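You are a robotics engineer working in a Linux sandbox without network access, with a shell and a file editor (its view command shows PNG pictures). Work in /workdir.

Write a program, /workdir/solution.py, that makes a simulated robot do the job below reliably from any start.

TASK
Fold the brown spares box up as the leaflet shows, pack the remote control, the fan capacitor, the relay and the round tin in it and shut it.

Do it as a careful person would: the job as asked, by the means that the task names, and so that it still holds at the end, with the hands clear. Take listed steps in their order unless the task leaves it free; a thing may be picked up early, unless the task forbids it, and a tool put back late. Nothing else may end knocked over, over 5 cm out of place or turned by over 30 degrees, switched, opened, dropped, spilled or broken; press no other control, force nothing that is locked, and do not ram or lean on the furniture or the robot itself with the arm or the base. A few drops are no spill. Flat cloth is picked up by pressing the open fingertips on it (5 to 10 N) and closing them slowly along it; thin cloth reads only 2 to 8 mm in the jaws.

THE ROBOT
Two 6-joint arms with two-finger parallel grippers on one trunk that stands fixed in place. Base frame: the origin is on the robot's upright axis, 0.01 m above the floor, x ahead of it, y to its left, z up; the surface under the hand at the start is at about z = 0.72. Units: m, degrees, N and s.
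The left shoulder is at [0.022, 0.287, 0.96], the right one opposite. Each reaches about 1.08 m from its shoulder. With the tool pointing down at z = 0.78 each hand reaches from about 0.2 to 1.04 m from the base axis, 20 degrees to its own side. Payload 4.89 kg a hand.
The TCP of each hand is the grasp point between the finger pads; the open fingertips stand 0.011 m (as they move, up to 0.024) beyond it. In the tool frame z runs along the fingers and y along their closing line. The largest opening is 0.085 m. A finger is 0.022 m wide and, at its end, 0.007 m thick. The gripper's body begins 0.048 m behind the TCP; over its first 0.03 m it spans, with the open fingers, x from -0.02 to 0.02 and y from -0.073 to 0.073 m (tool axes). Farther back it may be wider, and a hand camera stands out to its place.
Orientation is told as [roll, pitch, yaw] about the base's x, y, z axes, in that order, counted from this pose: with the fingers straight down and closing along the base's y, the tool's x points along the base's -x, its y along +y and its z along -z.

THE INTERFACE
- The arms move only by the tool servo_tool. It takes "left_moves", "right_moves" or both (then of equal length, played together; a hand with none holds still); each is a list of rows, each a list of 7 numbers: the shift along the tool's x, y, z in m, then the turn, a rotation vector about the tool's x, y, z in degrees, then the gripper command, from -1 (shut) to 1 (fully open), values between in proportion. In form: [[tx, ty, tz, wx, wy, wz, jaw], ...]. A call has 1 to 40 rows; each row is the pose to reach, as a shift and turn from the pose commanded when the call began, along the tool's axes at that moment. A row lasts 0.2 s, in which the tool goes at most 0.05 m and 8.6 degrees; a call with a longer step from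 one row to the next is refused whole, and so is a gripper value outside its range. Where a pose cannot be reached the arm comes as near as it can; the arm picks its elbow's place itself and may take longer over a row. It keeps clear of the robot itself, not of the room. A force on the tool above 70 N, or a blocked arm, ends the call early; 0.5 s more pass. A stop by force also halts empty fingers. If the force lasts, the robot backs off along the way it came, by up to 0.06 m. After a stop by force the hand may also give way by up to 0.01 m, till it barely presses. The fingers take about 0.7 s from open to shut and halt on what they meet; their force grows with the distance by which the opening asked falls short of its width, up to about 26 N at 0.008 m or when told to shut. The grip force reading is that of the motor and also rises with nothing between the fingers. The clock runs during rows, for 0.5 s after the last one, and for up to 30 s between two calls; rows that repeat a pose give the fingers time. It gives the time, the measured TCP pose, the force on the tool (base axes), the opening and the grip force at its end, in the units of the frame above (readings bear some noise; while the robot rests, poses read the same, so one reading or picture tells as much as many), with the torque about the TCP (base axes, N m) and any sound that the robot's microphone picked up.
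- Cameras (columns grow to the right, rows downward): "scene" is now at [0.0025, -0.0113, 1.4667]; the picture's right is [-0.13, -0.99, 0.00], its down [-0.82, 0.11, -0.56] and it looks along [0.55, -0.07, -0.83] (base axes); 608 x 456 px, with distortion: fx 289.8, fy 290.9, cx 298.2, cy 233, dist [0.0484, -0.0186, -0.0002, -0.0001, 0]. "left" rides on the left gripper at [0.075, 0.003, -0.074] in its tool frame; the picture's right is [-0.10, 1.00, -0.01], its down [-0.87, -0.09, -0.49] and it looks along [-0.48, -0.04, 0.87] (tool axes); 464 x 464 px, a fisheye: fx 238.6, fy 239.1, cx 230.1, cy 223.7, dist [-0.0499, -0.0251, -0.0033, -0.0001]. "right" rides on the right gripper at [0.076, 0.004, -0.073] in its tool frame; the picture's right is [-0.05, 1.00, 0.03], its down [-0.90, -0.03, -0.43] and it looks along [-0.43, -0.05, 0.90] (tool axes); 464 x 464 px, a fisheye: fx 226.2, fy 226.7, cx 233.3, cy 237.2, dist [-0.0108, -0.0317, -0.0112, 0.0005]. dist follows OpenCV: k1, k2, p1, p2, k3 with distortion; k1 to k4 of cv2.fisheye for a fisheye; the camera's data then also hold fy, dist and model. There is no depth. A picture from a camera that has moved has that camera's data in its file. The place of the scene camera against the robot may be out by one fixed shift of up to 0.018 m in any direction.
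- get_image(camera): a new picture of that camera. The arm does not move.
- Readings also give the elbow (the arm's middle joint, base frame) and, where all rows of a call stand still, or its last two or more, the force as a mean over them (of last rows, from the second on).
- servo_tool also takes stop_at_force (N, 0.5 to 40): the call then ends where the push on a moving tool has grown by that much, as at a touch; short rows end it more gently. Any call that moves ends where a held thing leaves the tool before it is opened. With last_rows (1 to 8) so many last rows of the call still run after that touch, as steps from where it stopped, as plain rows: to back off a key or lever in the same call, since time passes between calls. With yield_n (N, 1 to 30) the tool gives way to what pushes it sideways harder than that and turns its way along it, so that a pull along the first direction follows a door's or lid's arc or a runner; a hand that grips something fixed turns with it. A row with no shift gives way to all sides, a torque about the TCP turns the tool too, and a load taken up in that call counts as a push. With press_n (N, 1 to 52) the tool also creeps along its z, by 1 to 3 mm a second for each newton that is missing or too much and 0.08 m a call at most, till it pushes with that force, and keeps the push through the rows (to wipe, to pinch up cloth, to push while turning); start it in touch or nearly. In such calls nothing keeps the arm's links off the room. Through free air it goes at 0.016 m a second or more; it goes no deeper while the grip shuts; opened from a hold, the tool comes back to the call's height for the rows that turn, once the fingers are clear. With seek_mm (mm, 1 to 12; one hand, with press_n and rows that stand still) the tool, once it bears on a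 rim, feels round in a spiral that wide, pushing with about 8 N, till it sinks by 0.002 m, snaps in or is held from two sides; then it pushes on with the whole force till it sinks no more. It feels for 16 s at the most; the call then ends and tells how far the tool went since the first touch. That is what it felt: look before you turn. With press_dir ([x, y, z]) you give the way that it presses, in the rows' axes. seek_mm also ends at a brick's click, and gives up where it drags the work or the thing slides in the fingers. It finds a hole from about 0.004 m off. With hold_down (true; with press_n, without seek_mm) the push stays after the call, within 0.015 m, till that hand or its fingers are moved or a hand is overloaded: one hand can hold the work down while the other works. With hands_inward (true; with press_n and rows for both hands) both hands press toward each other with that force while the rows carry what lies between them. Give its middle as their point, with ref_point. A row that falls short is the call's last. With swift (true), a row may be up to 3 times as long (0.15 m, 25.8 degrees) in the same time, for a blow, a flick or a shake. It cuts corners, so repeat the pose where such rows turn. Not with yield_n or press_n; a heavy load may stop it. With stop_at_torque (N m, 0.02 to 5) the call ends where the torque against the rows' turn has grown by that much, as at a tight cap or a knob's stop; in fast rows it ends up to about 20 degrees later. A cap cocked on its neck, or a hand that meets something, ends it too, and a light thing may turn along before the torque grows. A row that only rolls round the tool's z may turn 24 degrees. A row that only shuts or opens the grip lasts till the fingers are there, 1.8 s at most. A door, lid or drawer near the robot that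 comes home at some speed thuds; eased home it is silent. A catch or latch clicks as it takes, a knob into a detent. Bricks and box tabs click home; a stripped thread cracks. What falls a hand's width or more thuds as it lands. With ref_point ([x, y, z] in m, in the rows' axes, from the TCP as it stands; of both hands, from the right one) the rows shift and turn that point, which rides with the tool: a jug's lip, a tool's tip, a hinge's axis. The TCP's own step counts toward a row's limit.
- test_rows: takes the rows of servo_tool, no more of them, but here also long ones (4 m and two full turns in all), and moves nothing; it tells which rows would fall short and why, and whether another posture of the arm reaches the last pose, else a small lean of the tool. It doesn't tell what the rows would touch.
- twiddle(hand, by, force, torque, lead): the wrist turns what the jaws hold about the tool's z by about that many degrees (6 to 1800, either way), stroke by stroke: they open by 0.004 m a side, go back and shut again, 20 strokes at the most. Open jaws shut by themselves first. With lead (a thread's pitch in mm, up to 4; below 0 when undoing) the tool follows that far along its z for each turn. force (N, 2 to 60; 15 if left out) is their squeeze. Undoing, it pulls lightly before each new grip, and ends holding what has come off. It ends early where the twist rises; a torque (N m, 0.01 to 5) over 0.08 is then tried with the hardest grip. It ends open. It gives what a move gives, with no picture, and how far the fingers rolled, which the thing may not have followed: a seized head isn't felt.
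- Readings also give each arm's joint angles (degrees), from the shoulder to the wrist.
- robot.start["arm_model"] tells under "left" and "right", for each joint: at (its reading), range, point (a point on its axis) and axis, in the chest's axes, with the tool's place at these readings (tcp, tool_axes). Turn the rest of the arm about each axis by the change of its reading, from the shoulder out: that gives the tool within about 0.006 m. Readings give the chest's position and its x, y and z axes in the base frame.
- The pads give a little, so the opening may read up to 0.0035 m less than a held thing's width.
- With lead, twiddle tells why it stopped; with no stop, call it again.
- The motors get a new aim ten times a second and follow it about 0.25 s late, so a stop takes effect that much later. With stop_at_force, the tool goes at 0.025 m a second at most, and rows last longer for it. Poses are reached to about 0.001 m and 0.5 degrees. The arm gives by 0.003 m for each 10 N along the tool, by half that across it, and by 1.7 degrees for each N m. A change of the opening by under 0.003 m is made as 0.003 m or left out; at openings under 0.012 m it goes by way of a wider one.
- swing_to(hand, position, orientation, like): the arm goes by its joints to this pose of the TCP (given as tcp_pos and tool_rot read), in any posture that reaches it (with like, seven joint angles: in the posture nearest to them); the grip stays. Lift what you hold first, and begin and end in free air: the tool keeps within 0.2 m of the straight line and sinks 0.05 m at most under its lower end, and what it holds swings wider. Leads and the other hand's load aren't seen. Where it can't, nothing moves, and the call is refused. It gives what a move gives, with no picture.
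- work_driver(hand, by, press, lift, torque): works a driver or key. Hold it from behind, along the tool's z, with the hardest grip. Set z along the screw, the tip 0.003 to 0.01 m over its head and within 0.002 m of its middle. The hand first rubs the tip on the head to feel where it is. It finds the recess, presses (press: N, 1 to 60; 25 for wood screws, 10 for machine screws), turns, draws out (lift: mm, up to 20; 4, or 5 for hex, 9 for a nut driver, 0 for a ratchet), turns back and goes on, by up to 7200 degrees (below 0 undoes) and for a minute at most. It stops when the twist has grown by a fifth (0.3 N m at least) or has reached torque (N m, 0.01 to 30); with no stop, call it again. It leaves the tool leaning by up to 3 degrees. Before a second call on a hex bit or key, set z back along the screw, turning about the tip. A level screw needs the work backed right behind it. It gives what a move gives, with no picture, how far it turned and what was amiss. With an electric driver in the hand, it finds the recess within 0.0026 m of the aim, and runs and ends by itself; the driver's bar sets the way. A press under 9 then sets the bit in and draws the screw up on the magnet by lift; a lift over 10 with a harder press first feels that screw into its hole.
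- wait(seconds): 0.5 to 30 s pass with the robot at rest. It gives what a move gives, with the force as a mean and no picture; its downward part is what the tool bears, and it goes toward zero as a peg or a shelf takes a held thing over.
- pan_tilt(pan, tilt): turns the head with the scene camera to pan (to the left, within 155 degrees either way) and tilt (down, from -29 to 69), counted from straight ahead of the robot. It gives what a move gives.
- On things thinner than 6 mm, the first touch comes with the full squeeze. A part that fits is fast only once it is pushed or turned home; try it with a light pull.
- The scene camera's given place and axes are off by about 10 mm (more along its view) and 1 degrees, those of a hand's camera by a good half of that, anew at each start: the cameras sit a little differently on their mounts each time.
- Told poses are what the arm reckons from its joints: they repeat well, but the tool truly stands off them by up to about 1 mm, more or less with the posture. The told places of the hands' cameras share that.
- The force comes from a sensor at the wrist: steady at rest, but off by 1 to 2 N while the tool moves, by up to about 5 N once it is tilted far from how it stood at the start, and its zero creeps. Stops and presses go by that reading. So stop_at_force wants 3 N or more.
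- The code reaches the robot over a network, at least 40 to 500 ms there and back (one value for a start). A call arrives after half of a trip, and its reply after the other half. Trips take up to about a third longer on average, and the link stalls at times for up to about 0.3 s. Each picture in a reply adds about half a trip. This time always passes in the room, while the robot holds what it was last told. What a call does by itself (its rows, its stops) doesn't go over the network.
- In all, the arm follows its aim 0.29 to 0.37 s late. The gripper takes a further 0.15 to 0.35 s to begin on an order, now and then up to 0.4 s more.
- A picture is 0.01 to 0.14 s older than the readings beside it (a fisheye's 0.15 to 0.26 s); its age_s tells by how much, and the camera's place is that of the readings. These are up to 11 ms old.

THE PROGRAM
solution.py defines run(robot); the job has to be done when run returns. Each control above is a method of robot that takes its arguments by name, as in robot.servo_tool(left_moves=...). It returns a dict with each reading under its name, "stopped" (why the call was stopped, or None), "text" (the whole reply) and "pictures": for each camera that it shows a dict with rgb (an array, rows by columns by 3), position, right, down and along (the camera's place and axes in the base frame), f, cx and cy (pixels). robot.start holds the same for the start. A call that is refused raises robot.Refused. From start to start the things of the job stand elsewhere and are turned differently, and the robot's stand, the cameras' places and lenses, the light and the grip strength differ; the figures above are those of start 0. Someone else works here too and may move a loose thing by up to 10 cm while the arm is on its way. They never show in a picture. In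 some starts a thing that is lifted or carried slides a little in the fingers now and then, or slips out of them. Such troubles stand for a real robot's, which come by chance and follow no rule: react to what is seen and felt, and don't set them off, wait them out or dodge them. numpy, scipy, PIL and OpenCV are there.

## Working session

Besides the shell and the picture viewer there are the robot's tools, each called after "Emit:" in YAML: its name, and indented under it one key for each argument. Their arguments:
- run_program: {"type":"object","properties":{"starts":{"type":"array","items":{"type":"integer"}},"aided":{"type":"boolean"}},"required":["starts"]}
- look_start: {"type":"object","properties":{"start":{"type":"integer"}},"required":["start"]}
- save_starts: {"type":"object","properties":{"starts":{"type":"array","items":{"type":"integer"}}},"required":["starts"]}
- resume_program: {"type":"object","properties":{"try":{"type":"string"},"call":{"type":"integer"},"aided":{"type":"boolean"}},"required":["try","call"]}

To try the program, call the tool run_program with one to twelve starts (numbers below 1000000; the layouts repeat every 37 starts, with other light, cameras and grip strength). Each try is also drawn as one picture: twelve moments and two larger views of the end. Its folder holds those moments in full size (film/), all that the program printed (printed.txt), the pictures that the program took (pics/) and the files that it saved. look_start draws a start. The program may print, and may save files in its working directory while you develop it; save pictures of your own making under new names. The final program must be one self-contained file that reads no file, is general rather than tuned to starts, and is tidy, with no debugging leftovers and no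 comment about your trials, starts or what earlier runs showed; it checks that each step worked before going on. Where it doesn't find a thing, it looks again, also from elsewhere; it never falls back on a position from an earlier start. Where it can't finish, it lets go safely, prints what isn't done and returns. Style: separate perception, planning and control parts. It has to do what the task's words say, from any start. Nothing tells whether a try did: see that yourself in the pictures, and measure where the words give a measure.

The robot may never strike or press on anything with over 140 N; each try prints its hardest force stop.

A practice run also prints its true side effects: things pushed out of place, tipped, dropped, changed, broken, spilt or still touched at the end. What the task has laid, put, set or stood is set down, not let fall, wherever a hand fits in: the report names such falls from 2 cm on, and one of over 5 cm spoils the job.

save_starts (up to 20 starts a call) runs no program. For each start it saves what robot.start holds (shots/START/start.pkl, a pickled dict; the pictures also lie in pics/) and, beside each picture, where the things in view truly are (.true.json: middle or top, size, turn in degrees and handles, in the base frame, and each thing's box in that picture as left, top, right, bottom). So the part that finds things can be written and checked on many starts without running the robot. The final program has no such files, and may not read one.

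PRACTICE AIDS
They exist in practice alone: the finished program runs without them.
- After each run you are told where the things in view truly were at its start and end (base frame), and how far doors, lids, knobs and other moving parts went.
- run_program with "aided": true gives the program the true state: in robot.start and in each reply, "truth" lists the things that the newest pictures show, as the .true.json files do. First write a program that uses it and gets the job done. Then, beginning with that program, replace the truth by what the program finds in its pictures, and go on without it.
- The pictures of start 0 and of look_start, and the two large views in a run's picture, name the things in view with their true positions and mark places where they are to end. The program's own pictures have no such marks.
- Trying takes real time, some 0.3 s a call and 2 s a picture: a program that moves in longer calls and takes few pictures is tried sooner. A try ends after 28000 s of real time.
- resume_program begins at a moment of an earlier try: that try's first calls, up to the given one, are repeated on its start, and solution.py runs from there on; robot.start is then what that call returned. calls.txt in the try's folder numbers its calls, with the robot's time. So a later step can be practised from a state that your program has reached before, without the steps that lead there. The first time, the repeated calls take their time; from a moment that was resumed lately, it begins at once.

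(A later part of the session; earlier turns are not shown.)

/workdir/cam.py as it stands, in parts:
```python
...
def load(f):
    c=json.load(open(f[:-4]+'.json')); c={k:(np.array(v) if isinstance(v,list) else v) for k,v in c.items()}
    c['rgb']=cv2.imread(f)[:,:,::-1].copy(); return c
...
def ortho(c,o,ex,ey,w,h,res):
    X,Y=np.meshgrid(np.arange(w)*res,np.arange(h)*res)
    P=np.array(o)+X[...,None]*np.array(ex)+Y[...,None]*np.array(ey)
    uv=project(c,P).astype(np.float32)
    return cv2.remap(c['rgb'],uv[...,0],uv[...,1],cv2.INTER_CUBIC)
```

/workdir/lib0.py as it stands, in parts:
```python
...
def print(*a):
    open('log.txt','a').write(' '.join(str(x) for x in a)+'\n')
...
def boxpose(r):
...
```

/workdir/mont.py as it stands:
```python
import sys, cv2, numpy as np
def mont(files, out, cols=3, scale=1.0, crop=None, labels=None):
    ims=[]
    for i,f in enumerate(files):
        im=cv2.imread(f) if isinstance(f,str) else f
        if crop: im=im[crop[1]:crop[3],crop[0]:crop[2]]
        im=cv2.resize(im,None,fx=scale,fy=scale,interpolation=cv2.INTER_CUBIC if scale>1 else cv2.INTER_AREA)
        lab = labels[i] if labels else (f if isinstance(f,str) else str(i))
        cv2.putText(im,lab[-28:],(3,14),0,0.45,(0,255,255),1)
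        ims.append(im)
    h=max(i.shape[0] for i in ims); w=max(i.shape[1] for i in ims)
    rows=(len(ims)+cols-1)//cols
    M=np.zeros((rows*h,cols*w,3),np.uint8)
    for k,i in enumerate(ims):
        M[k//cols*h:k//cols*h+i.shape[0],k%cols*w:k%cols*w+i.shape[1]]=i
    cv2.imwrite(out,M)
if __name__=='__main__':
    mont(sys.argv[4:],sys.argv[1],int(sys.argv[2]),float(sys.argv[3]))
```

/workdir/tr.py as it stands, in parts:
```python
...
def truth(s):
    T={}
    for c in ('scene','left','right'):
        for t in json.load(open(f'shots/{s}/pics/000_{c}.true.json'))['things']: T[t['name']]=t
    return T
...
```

```bash
cd /workdir && ls && cat lib0.py && cat st1.py && cat L && cat cam.py && cat tr.py && ls runs runs/004_start26/pics
```

```text
L
cam.py
lib0.py
mont.py
pics
runs
shots
solution.py
st1.py
start0
tr.py
v
import numpy as np, cv2, pickle
from scipy.spatial.transform import Rotation as Rot, Slerp
np.set_printoptions(precision=1,suppress=True,linewidth=200)
R0=np.diag([-1.,1,-1])
H=('left','right')
import time
T0=time.time()
def print(*a):
    open('log.txt','a').write(' '.join(str(x) for x in a)+'\n')
def rpy2R(r): return Rot.from_euler('xyz',r,degrees=True).as_matrix()@R0
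def R2rpy(R): return Rot.from_matrix(R@R0.T).as_euler('xyz',degrees=True)
def rot(ax,deg): return Rot.from_euler(ax,deg,degrees=True).as_matrix()
def tiplen(w): return 11+np.sqrt(57.5**2-(w/2-5.5)**2)-44.0
PIV={'back wall':(0,71.5),'left side':(-96.5,0),'right side':(96.5,0),'front wall':(0,-71.5)}
SH={'left side':'LS','right side':'RS','left front ear':'LFE','right front ear':'RFE','front wall':'FW','wall top':'WT','inner wall':'IW','left back ear':'LBE','right back ear':'RBE','back wall':'BW','lid':'LID','left lid wing':'LW','right lid wing':'RW','lid flap':'FL'}
def things(r):
    t=r['truth']
    if isinstance(t,dict): t=t.get('things',t)
    return {x['name']:x for x in t}
def boxpose(r):
    T=things(r); b=T['brown spares box']; A=[(0,0)];B=[b['centre'][:2]]
    for n,p in PIV.items():
        if 'brown spares box '+n in T: A.append(p);B.append(T['brown spares box '+n]['pivot'][:2])
    A=np.array(A,float);B=np.array(B)*1000
    a=A-A.mean(0);c=B-B.mean(0)
    yaw=np.degrees(np.arctan2((a[:,0]*c[:,1]-a[:,1]*c[:,0]).sum(),(a*c).sum())) if len(A)>2 else b['yaw']
    R=rot('z',yaw); o=np.r_[B.mean(0)-R[:2,:2]@A.mean(0),(b['foot_top_z'][0]+b['foot_top_z'][1]+b['centre'][2])/3*1000-1.5]
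    return o,R
def O(yaw=0,lean=0,to=0):
    """hand yawed, then its wrist leaned toward direction 'to' (box frame)"""
    t=np.radians(to)
    return Rot.from_rotvec(np.radians(lean)*np.array([-np.sin(t),np.cos(t),0])).as_matrix()@rot('z',yaw)@R0
def W(p,R,w=0,at=(0,0,0)):
    """waypoint: the point 'at' (tool axes, from the middle of the tips) is at p"""
    return (np.array(p,float)-R@(np.array(at,float)+[0,0,tiplen(w)]),R,w)
class Arms:
    def __init__(s,robot,frame=None):
        s.r=robot; s.last=robot.start
        if 'left_tcp_pos' not in s.last: s.last=robot.wait(seconds=0.5)
        s.o,s.R=frame or boxpose(s.last)
        s.cmd={h:s.meas(h) for h in H}
    def meas(s,h): return s.R.T@(np.array(s.last[h+'_tcp_pos'])*1000-s.o),s.R.T@rpy2R(s.last[h+'_tool_rot']),float(np.clip(s.last[h+'_grip_width']*1000,0,85))
    def tip(s,h):
        p,R,w=s.meas(h); return p+R[:,2]*tiplen(w)
    def F(s,h): return s.R.T@np.array(s.last[h+'_ft_force'])
    def go(s,left=None,right=None,v=40,w=8,hold=0,**kw):
        P={h:([p] if isinstance(p,tuple) else list(p)) for h,p in zip(H,(left,right)) if p is not None}
        n=max(len(p) for p in P.values())
        P={h:[s.cmd[h]]+p+[p[-1]]*(n-len(p)) for h,p in P.items()}
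        D={h:[] for h in P}
        for i in range(n):
            rv={h:Rot.from_matrix(p[i][1].T@p[i+1][1]).as_rotvec() for h,p in P.items()}
            m=int(max(max(1,np.ceil(np.linalg.norm(p[i+1][0]-p[i][0])/v),np.ceil(np.degrees(np.linalg.norm(rv[h]))/w)) for h,p in P.items()))
            for h,p in P.items():
                for k in range(1,m+1):
                    f=k/m; D[h].append((p[i][0]*(1-f)+p[i+1][0]*f,p[i][1]@Rot.from_rotvec(rv[h]*f).as_matrix(),p[i+1][2]))
        for h in D: D[h]+=[D[h][-1]]*hold
        N=len(next(iter(D.values())))
        for a in range(0,N,40):
            rows={}
            for h,d in D.items():
                p0,Ra,_=s.cmd[h]
                rows[h+'_moves']=[[float(x) for x in (*(Ra.T@(p-p0)/1000),*Rot.from_matrix(Ra.T@R).as_rotvec(degrees=True),np.clip(wd/42.5-1,-1,1))] for p,R,wd in d[a:a+40]]
            s.last=s.r.servo_tool(**rows,**kw)
            for h,d in D.items():
                s.cmd[h]=d[a:a+40][-1]
                if s.last['stopped'] or 'press_n' in kw or 'yield_n' in kw: s.cmd[h]=s.meas(h)[:2]+(s.cmd[h][2],)
            ex=[l for l in s.last['text'].split('\n') if not l.startswith(('left_','right_','chest','head','clock','left joints','right joints','stops so far'))]
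            if ex: print('   !!',ex)
            if s.last['stopped']: break
        return s.last
    def ang(s,r=None):
        T=things(r or s.last)
        return ' '.join(f"{v}={T['brown spares box '+k]['now']:.1f}" for k,v in SH.items() if 'brown spares box '+k in T and abs(T['brown spares box '+k]['now'])>=0.2)
    def log(s,tag='',hands=H):
        out=f"{tag} t={s.last['clock']:.0f}/{time.time()-T0:.0f} "
        for h in hands: out+=f"{h[0].upper()}{s.tip(h)} F{s.F(h)} "
        try:
            o,R=boxpose(s.last); d=s.R.T@(o-s.o); Rr=s.R.T@R
            out+=f"box{d} {np.degrees(np.arctan2(Rr[1,0],Rr[0,0])):.1f} tilt{things(s.last)['brown spares box']['tilt']} "
        except KeyError: pass
        print(out+s.ang())
    def pic(s,c):
        return s.r.get_image(camera=c)
HG={'LS':(None,(-96.5,0),(0,1)),'RS':(None,(96.5,0),(0,-1)),'FW':(None,(0,-71.5),(-1,0)),'BW':(None,(0,71.5),(1,0)),
'LFE':('LS',(0,-68.1),(-1,0)),'RFE':('RS',(0,-68.1),(-1,0)),'LBE':('LS',(0,68.1),(1,0)),'RBE':('RS',(0,68.1),(1,0)),
'WT':('FW',(0,-124.6),(-1,0)),'IW':('WT',(0,-131.3),(-1,0)),'LID':('BW',(0,124.6),(1,0)),
'LW':('LID',(-92,0),(0,1)),'RW':('LID',(92,0),(0,-1)),'FL':('LID',(0,257.9),(1,0))}
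def frame(n,ang):
    if n is None: return np.zeros(3),np.eye(3)
    par,p,ax=HG[n]; o,R=frame(par,ang); p=np.r_[p,1.5]
    Q=Rot.from_rotvec(np.r_[ax,0]*np.radians(ang.get(n,0))).as_matrix()
    return o+R@(p-Q@p),R@Q
def pt(n,ang,q):
    o,R=frame(n,ang); return o+R@np.array(q,float)
def push(n,ang,q,Rh,w=0):
    o,R=frame(n,ang); d=Rh.T@R[:,2]
    return W(o+R@np.array(q,float),Rh,w,at=(11*np.clip(d[0]*4,-1,1),(6+w/2)*np.clip(d[1]*4,-1,1),0))
def up(wp,dz,dx=0,dy=0): return (wp[0]+[dx,dy,dz],wp[1],wp[2])
def now(A):
    T=things(A.last); return {v:T['brown spares box '+k]['now'] for k,v in SH.items() if 'brown spares box '+k in T}
def rebase(A):
    o,R=boxpose(A.last); o[2]=A.o[2]
    A.cmd={h:(R.T@(A.R@p+A.o-o),R.T@A.R@Q,w) for h,(p,Q,w) in A.cmd.items()}; A.o,A.R=o,R
def mv(A,h,p,**k): return A.go(**{h:p},**k)
def side(A,h,sg,yaw,y,tests):
    n='LS' if sg<0 else 'RS'; Rh=O(yaw); at=(11*np.sign(-sg*Rh[0,0]),0,0); r=46; z0=-1.2
    mv(A,h,[W((sg*157,y,60),Rh,at=at),W((sg*157,y,4),Rh,at=at)]); A.pic(h)
    mv(A,h,[W((sg*153,y,z0),Rh,at=at),W((sg*(96.5+r),y,z0),Rh,at=at)],v=1.5,hold=1); A.log('edge')
    def wp(a):
        t=np.radians(a); rr=r+np.clip((a-30)/10,0,5)
        return W((sg*(96.5+rr*np.cos(t)-z0*np.sin(t)),y,z0*np.cos(t)+rr*np.sin(t)),Rh,at=at)
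    mv(A,h,[wp(a) for a in range(4,73,4)],hold=1); A.log('arc')
    mv(A,h,[W((sg*150,y,52),Rh,at=at),W((sg*152,y,12),Rh,at=at)],v=20); A.log('rel'); rebase(A)
    mv(A,h,[W(pt(n,{n:a},(sg*149,y,0))-[0,0,16],Rh,at=at) for a in range(30,90,6)])
    for a in tests:
        mv(A,h,push(n,{n:a},(sg*136,y,0),Rh),v=5,hold=2); A.log('to%d'%a,(h,))
        mv(A,h,W((sg*(170-a/2),y,38),Rh,at=at),v=15,hold=1); A.log('rel',(h,))
    mv(A,h,up(A.cmd[h],70))
def ear(A,h,n,Rh,tests):
    sx=-1 if n[0]=='L' else 1; sy=-1 if n[1]=='F' else 1; s=n[0]+'S'
    q=(sx*118,sy*110,0)
    f=lambda a:push(n,{s:90,n:a},q,Rh)
    mv(A,h,[up(f(-25),70),f(-25)]); A.pic(h); A.log('ready')
    mv(A,h,[f(a) for a in range(-10,tests[0],8)])
    for a in tests:
        mv(A,h,[f(a-30),f(a-15),f(a)] if a!=tests[0] else f(a),v=6,hold=2); A.log('to%d'%a,(h,))
        mv(A,h,[f(a-20),f(a-40),f(a-60)],v=15,hold=1); A.log('rel',(h,))
    mv(A,h,up(A.cmd[h],70))
def st1(A):
    RH=O(90,35,-60)
    A.go(W((-170,0,80),O(0)),W((50,-30,80),RH))
    A.go(None,W((50,-30,12),RH))
    A.go(None,W((50,-30,-6),RH),v=2,hold=1); A.log('pressR')
    side(A,'left',-1,0,0,(90,110,122))
    print(len(things(A.last)))
    LH=O(-20,30,150)
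    A.go(None,up(A.cmd['right'],100))
    A.go(W((-10,45,100),LH),W((170,-30,100),O(0)))
    A.go(W((-10,45,12),LH)); A.go(W((-10,45,-6),LH),v=2,hold=1); A.log('pressL'); rebase(A)
    side(A,'right',1,0,-30,(122,))
    rebase(A)
    ear(A,'right','RFE',O(90,15,-90),(90,125))
    ear(A,'right','LFE',O(90,15,-90),(125,))
    A.pic('scene')
#!/bin/bash
d=$(ls -d runs/* | sort -V | tail -${1:-1} | head -1); echo $d; cat $(find $d -name log.txt) | cut -c1-${2:-330}
import numpy as np, cv2, json
def load(f):
    c=json.load(open(f[:-4]+'.json')); c={k:(np.array(v) if isinstance(v,list) else v) for k,v in c.items()}
    c['rgb']=cv2.imread(f)[:,:,::-1].copy(); return c
def project(c,P):
    P=np.asarray(P,float); d=P-c['position']
    x,y,z=d@c['right'],d@c['down'],d@c['along']; k=c['dist']
    if c['model']=='fisheye':
        r=np.hypot(x,y)+1e-12; t=np.arctan2(r,z); t2=t*t
        td=t*(1+t2*(k[0]+t2*(k[1]+t2*(k[2]+t2*k[3]))))
        td=np.where(t>1.25,9,td)
        u,v=x/r*td,y/r*td
    else:
        z=np.maximum(z,1e-6);a,b=x/z,y/z; r2=a*a+b*b
        g=1+r2*(k[0]+r2*(k[1]+r2*k[4])); g=np.where(r2>2.5,9,g)
        u=a*g+2*k[2]*a*b+k[3]*(r2+2*a*a); v=b*g+k[2]*(r2+2*b*b)+2*k[3]*a*b
    return np.stack([c['cx']+c['f']*u,c['cy']+c['fy']*v],-1)
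def rays(c,uv):
    uv=np.asarray(uv,float).reshape(-1,1,2)
    K=np.array([[c['f'],0,c['cx']],[0,c['fy'],c['cy']],[0,0,1]])
    n=(cv2.fisheye.undistortPoints(uv,K,c['dist']) if c['model']=='fisheye' else cv2.undistortPoints(uv,K,c['dist']))[:,0]
    d=n[:,:1]*c['right']+n[:,1:]*c['down']+c['along']
    return d/np.linalg.norm(d,axis=1,keepdims=True)
def ortho(c,o,ex,ey,w,h,res):
    X,Y=np.meshgrid(np.arange(w)*res,np.arange(h)*res)
    P=np.array(o)+X[...,None]*np.array(ex)+Y[...,None]*np.array(ey)
    uv=project(c,P).astype(np.float32)
    return cv2.remap(c['rgb'],uv[...,0],uv[...,1],cv2.INTER_CUBIC)
import json,pickle,numpy as np
def truth(s):
    T={}
    for c in ('scene','left','right'):
        for t in json.load(open(f'shots/{s}/pics/000_{c}.true.json'))['things']: T[t['name']]=t
    return T
def start(s): return pickle.load(open(f'shots/{s}/start.pkl','rb'))
runs:
003_start19
004_start26
005_start26
006_start26
007_start26
008_start26
009_start26
010_start26
011_start26
012_start6
013_start6
014_start6
015_start6
016_start6

runs/004_start26/pics:
000_left.json
000_left.png
000_right.json
000_right.png
000_scene.json
000_scene.png
002_left.json
002_left.png
004_left.json
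004_left.png
007_left.json
007_left.png
009_left.json
009_left.png
011_left.json
011_left.png
014_left.json
014_left.png
016_left.json
016_left.png
018_left.json
018_left.png
021_left.json
021_left.png
023_left.json
023_left.png
```

View /workdir/start0/pics/000_scene.png

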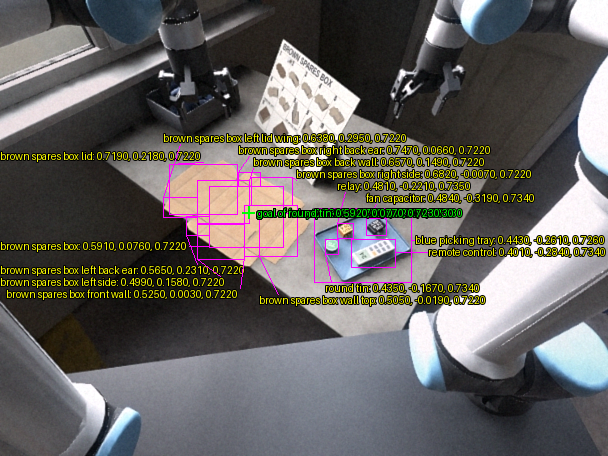

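```bash
cd /workdir && ls v && python3 mont.py v/m.png 4 1 runs/004_start26/pics/0{02,04,07,09,11,14,16,18,21,23}_left.png; cat shots/0/pics/000_scene.true.json | python3 -c "
import json,sys
d=json.load(sys.stdin)
for k in d: 
    if k!='things': print(k,d[k])
for t in d['things']: print(t)"
```

```text
a.png
b.png
time_s 0.0
{'name': 'brown spares box', 'centre': [0.591, 0.076, 0.722], 'size': [0.193, 0.143, 0.003], 'yaw': -42.0, 'tilt': 0, 'foot_top_z': [0.72, 0.723], 'box': [209, 186, 283, 247]}
{'name': 'remote control', 'centre': [0.401, -0.284, 0.734], 'size': [0.041, 0.124, 0.018], 'yaw': 19.0, 'tilt': 0, 'foot_top_z': [0.724, 0.743], 'box': [351, 239, 395, 267]}
{'name': 'brown spares box inside', 'top': [0.592, 0.077, 0.723], 'size': [0.166, 0.106], 'yaw': -42.0}
{'name': 'fan capacitor', 'centre': [0.484, -0.319, 0.734], 'size': [0.048, 0.043, 0.019], 'yaw': 119.0, 'tilt': 0, 'foot_top_z': [0.724, 0.743], 'box': [366, 218, 386, 235]}
{'name': 'relay', 'centre': [0.481, -0.221, 0.735], 'size': [0.033, 0.036, 0.022], 'yaw': 114.0, 'tilt': 0, 'foot_top_z': [0.724, 0.746], 'box': [337, 223, 353, 238]}
{'name': 'round tin', 'centre': [0.435, -0.167, 0.734], 'size': [0.04, 0.04, 0.019], 'yaw': -117.0, 'tilt': 0, 'foot_top_z': [0.724, 0.743], 'box': [325, 239, 338, 254]}
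{'name': 'brown spares box back wall', 'centre': [0.657, 0.149, 0.722], 'moves': 'turns', 'axis': [0.74, -0.67, 0.0], 'pivot': [0.639, 0.129, 0.722], 'now': -0.0, 'shut_open': [90.0, 0.0], 'box': [197, 180, 249, 223]}
{'name': 'brown spares box left back ear', 'centre': [0.565, 0.231, 0.722], 'handles': [[0.588, 0.24, 0.722]], 'moves': 'turns', 'axis': [0.74, -0.67, 0.0], 'pivot': [0.545, 0.209, 0.722], 'now': 0.0, 'shut_open': [90.0, 0.0], 'box': [186, 216, 209, 235]}
{'name': 'brown spares box left side', 'centre': [0.499, 0.158, 0.722], 'moves': 'turns', 'axis': [0.67, 0.74, 0.0], 'pivot': [0.519, 0.14, 0.722], 'now': -0.0, 'shut_open': [90.0, 0.0], 'box': [197, 224, 244, 259]}
{'name': 'brown spares box lid', 'centre': [0.719, 0.218, 0.722], 'moves': 'turns', 'axis': [0.74, -0.67, 0.0], 'pivot': [0.674, 0.168, 0.722], 'now': -0.0, 'shut_open': [90.0, 0.0], 'box': [169, 164, 237, 214]}
{'name': 'brown spares box right back ear', 'centre': [0.747, 0.066, 0.722], 'handles': [[0.759, 0.085, 0.722]], 'moves': 'turns', 'axis': [0.74, -0.67, 0.0], 'pivot': [0.728, 0.043, 0.722], 'now': 0.0, 'shut_open': [90.0, 0.0], 'box': [238, 172, 260, 186]}
{'name': 'brown spares box right side', 'centre': [0.682, -0.007, 0.722], 'moves': 'turns', 'axis': [-0.67, -0.74, 0.0], 'pivot': [0.662, 0.011, 0.722], 'now': 0.0, 'shut_open': [90.0, 0.0], 'box': [251, 177, 292, 205]}
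{'name': 'brown spares box front wall', 'centre': [0.525, 0.003, 0.722], 'moves': 'turns', 'axis': [-0.74, 0.67, 0.0], 'pivot': [0.543, 0.023, 0.722], 'now': -0.0, 'shut_open': [90.0, 0.0], 'box': [244, 205, 297, 256]}
{'name': 'blue picking tray', 'centre': [0.443, -0.261, 0.726], 'size': [0.174, 0.236, 0.012], 'yaw': -160.0, 'tilt': 0, 'foot_top_z': [0.72, 0.732], 'box': [314, 208, 411, 282]}
{'name': 'brown spares box left lid wing', 'centre': [0.638, 0.295, 0.722], 'handles': [[0.634, 0.316, 0.722]], 'moves': 'turns', 'axis': [0.67, 0.74, 0.0], 'pivot': [0.651, 0.279, 0.722], 'now': 0.0, 'shut_open': [90.0, 0.0], 'box': [163, 197, 197, 217]}
{'name': 'brown spares box wall top', 'centre': [0.505, -0.019, 0.722], 'moves': 'turns', 'axis': [-0.74, 0.67, 0.0], 'pivot': [0.507, -0.017, 0.722], 'now': -0.0, 'shut_open': [90.0, 0.0], 'box': [259, 213, 297, 256]}
```

View /workdir/v/m.png

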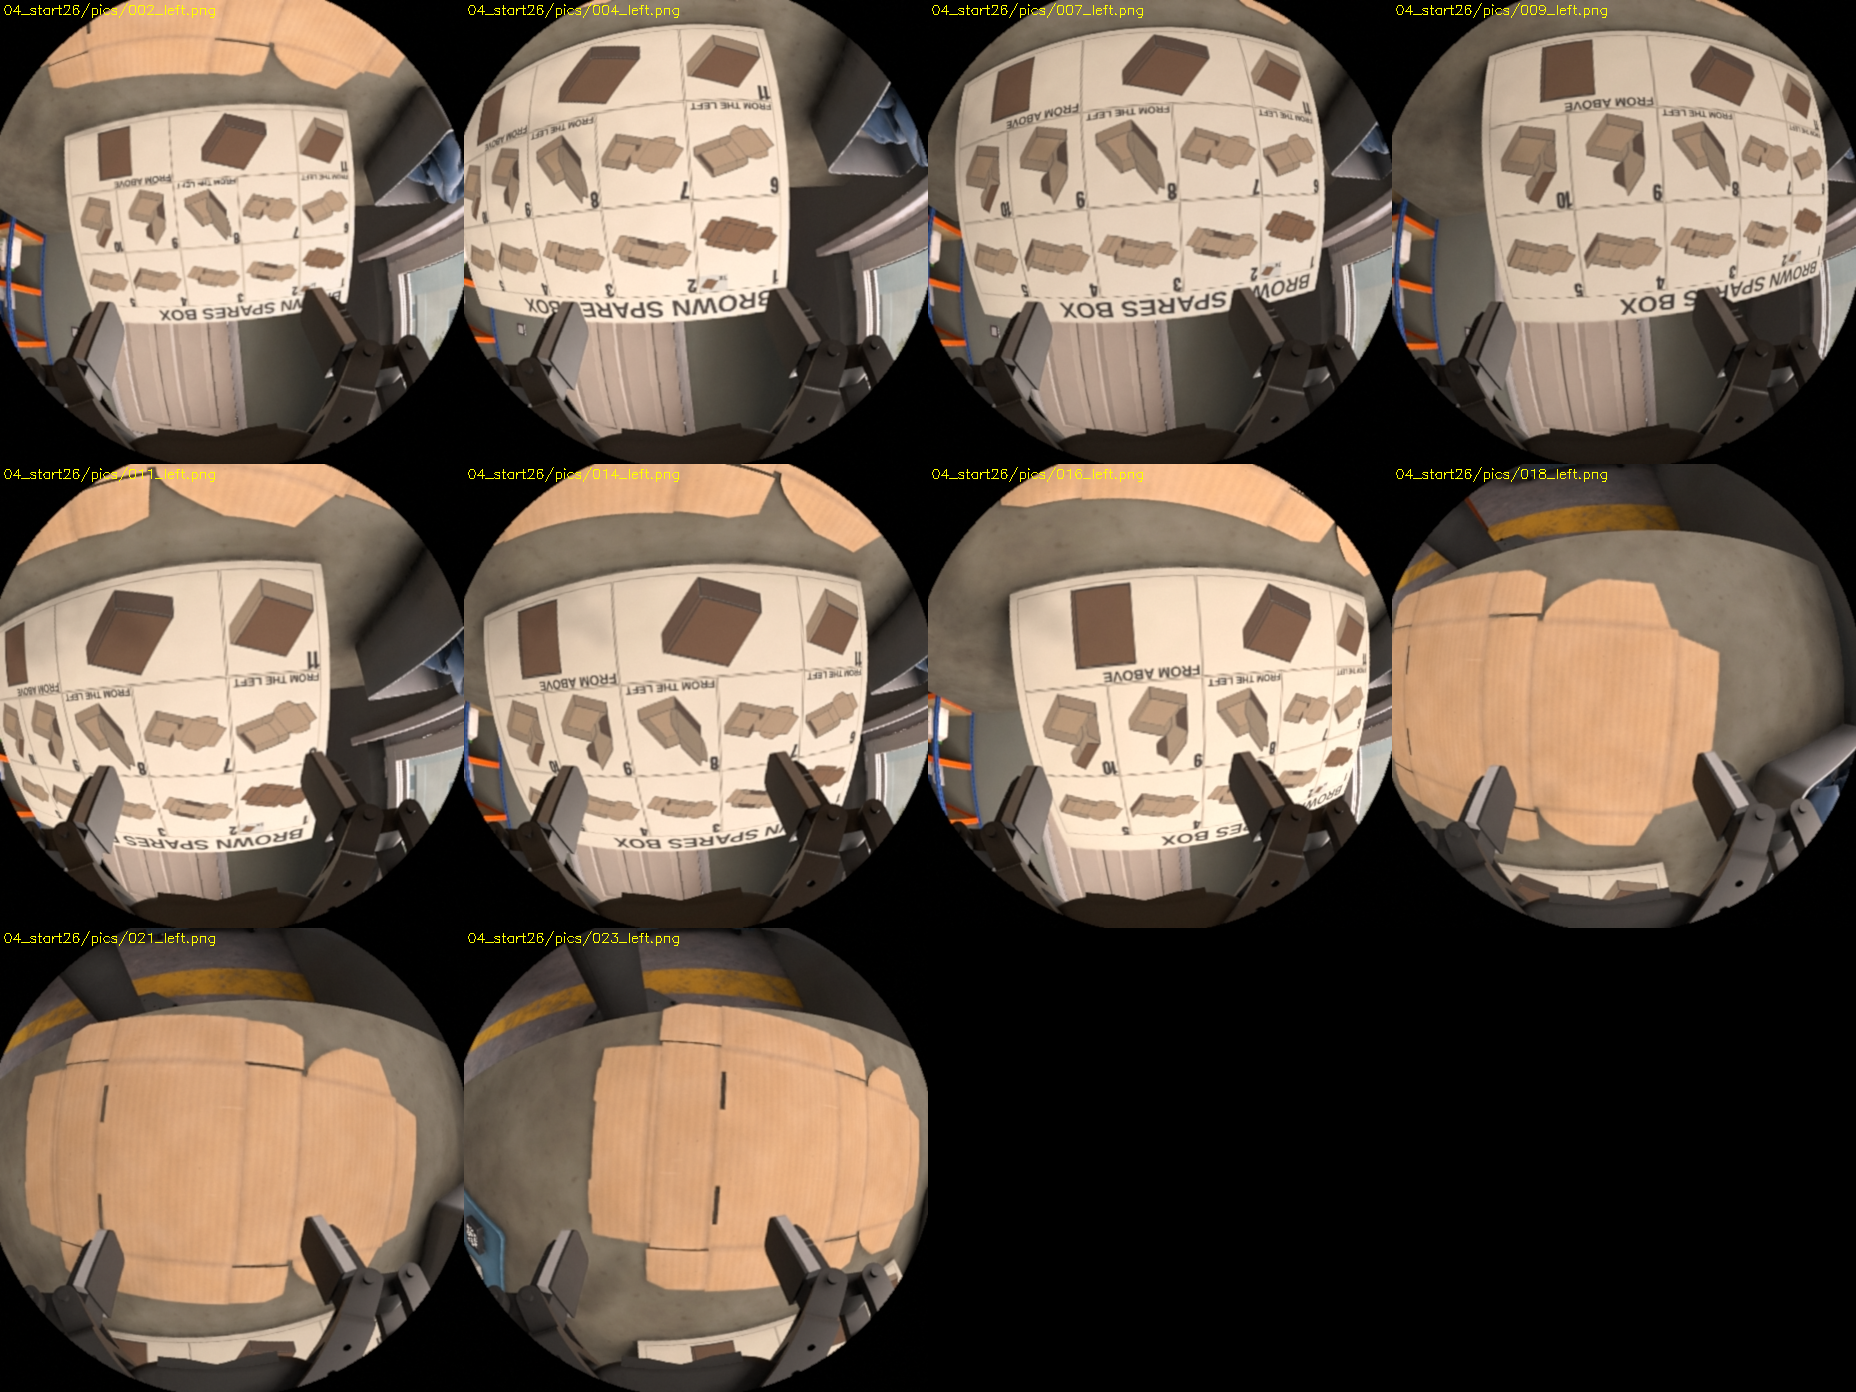

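```bash
cd /workdir && cat > ov.py <<'E'
import numpy as np,cv2
from cam import *; from tr import *
import lib0
ims=[]
for s in range(37):
    T=truth(s); o,R=lib0.boxpose({'truth':list(T.values())})
    c=load(f'shots/{s}/pics/000_scene.png'); res=0.005
    im=ortho(c,[1.3,1.0,o[2]/1000],[0,-1,0],[-1,0,0],330,240,res)[:,:,::-1].copy()
    f=lambda p:(int((1000-p[1])/5),int((1300-p[0])/5))
    P=np.array([[-150,-127],[-98,-127],[-94,-185],[94,-185],[98,-127],[150,-127],[150,127],[139,229],[80,302],[-80,302],[-139,229],[-150,127]])
    cv2.polylines(im,[np.array([f(o[:2]+R[:2,:2]@p) for p in P])],True,(0,255,0))
    for b,col in (((60,420),(0,0,255)),((60,-420),(255,255,0))): cv2.circle(im,f(b),920//5,col)
    cv2.putText(im,str(s),(5,20),0,0.7,(0,255,255),2); ims.append(im)
    out=f'{s:2d} o={o.round()} '
    for b in ((60,420),(60,-420)):
        q=R[:2,:2].T@(np.array(b)-o[:2]); out+=f' {q.round()} d={np.hypot(*q):.0f} a={np.degrees(np.arctan2(q[1],q[0]))%360:.0f} |'
    print(out)
ims+= [ims[0]*0]*(42-37)
cv2.imwrite('v/m.png',np.vstack([np.hstack(ims[i:i+6]) for i in range(0,42,6)]))
E
python3 ov.py
```

```text
 0 o=[591.  76. 720.]  [-625. -100.] d=633 a=189 | [ -62. -724.] d=726 a=265 |
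 1 o=[484. 466. 730.]  [-422.  -62.] d=427 a=188 | [-391. -901.] d=982 a=247 |
 2 o=[725. 167. 729.]  [-704. -105.] d=712 a=188 | [-293. -837.] d=887 a=251 |
 3 o=[702.  52. 728.]  [-677. -297.] d=739 a=204 | [  -2. -797.] d=797 a=270 |
 4 o=[845. 256. 730.]  [-790.  137.] d=802 a=170 | [-760. -703.] d=1035 a=223 |
 5 o=[746. 113. 721.]  [-688. -303.] d=751 a=204 | [ -65. -866.] d=869 a=266 |
 6 o=[706. 164. 723.]  [-679. -148.] d=695 a=192 | [-210. -845.] d=871 a=256 |
 7 o=[446. 588. 734.]  [-381. -179.] d=421 a=205 | [ -356. -1019.] d=1079 a=251 |
 8 o=[759.  44. 735.]  [-735. -300.] d=794 a=202 | [ -87. -835.] d=839 a=264 |
 9 o=[771. 213. 727.]  [-705. -226.] d=741 a=198 | [-235. -922.] d=952 a=256 |
10 o=[705.  37. 728.]  [-722. -204.] d=750 a=196 | [-113. -783.] d=791 a=262 |
11 o=[444. 523. 734.]  [-398.    2.] d=398 a=180 | [-619. -809.] d=1018 a=233 |
12 o=[796.  81. 723.]  [-810.   37.] d=811 a=177 | [-493. -741.] d=890 a=236 |
13 o=[783. 168. 731.]  [-683. -346.] d=765 a=207 | [ -78. -929.] d=932 a=265 |
14 o=[807. 118. 732.]  [-762. -263.] d=806 a=199 | [-210. -896.] d=921 a=257 |
15 o=[754. 177. 738.]  [-643. -355.] d=735 a=209 | [ -17. -915.] d=915 a=269 |
16 o=[762.  37. 736.]  [-706. -376.] d=799 a=208 | [  -4. -838.] d=838 a=270 |
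17 o=[745.  88. 733.]  [-761.   -2.] d=761 a=180 | [-393. -757.] d=853 a=243 |
18 o=[372. 468. 732.]  [-279. -147.] d=315 a=208 | [  -6. -941.] d=941 a=270 |
19 o=[644. 209. 733.]  [-525.  331.] d=620 a=148 | [-705. -490.] d=858 a=215 |
20 o=[512. 456. 735.]  [-441. -106.] d=453 a=193 | [-310. -935.] d=986 a=252 |
21 o=[670. 173. 735.]  [-609. -249.] d=658 a=202 | [ -22. -850.] d=851 a=269 |
22 o=[463. 501. 736.]  [-347. -219.] d=411 a=212 | [  -47. -1004.] d=1005 a=267 |
23 o=[733.  51. 724.]  [-754. -144.] d=768 a=191 | [-220. -792.] d=822 a=254 |
24 o=[756. 200. 737.]  [-631. -367.] d=730 a=210 | [ -10. -932.] d=932 a=269 |
25 o=[766.  51. 724.]  [-789. -107.] d=797 a=188 | [-304. -792.] d=849 a=249 |
26 o=[527. 258. 732.]  [-485.   96.] d=494 a=169 | [-370. -736.] d=823 a=243 |
27 o=[642.  61. 729.]  [-669.  142.] d=684 a=168 | [-386. -649.] d=755 a=239 |
28 o=[765. 179. 733.]  [-672. -322.] d=745 a=206 | [ -83. -921.] d=925 a=265 |
29 o=[753. -35. 736.]  [-809. -183.] d=829 a=193 | [-205. -766.] d=793 a=255 |
30 o=[758. 235. 730.]  [-676. -253.] d=722 a=200 | [-190. -938.] d=957 a=259 |
31 o=[682. -24. 732.]  [-763.  -28.] d=764 a=182 | [-250. -693.] d=737 a=250 |
32 o=[705.  40. 728.]  [-679.  315.] d=749 a=155 | [-597. -521.] d=792 a=221 |
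33 o=[507. 468. 739.]  [-448.  -44.] d=450 a=186 | [-456. -884.] d=994 a=243 |
34 o=[680. -73. 722.]  [-772.  176.] d=792 a=167 | [-409. -581.] d=711 a=235 |
35 o=[694. 153. 724.]  [-688.    3.] d=688 a=180 | [-364. -773.] d=854 a=245 |
36 o=[785. 169. 720.]  [-755.  134.] d=767 a=170 | [-623. -696.] d=934 a=228 |
```

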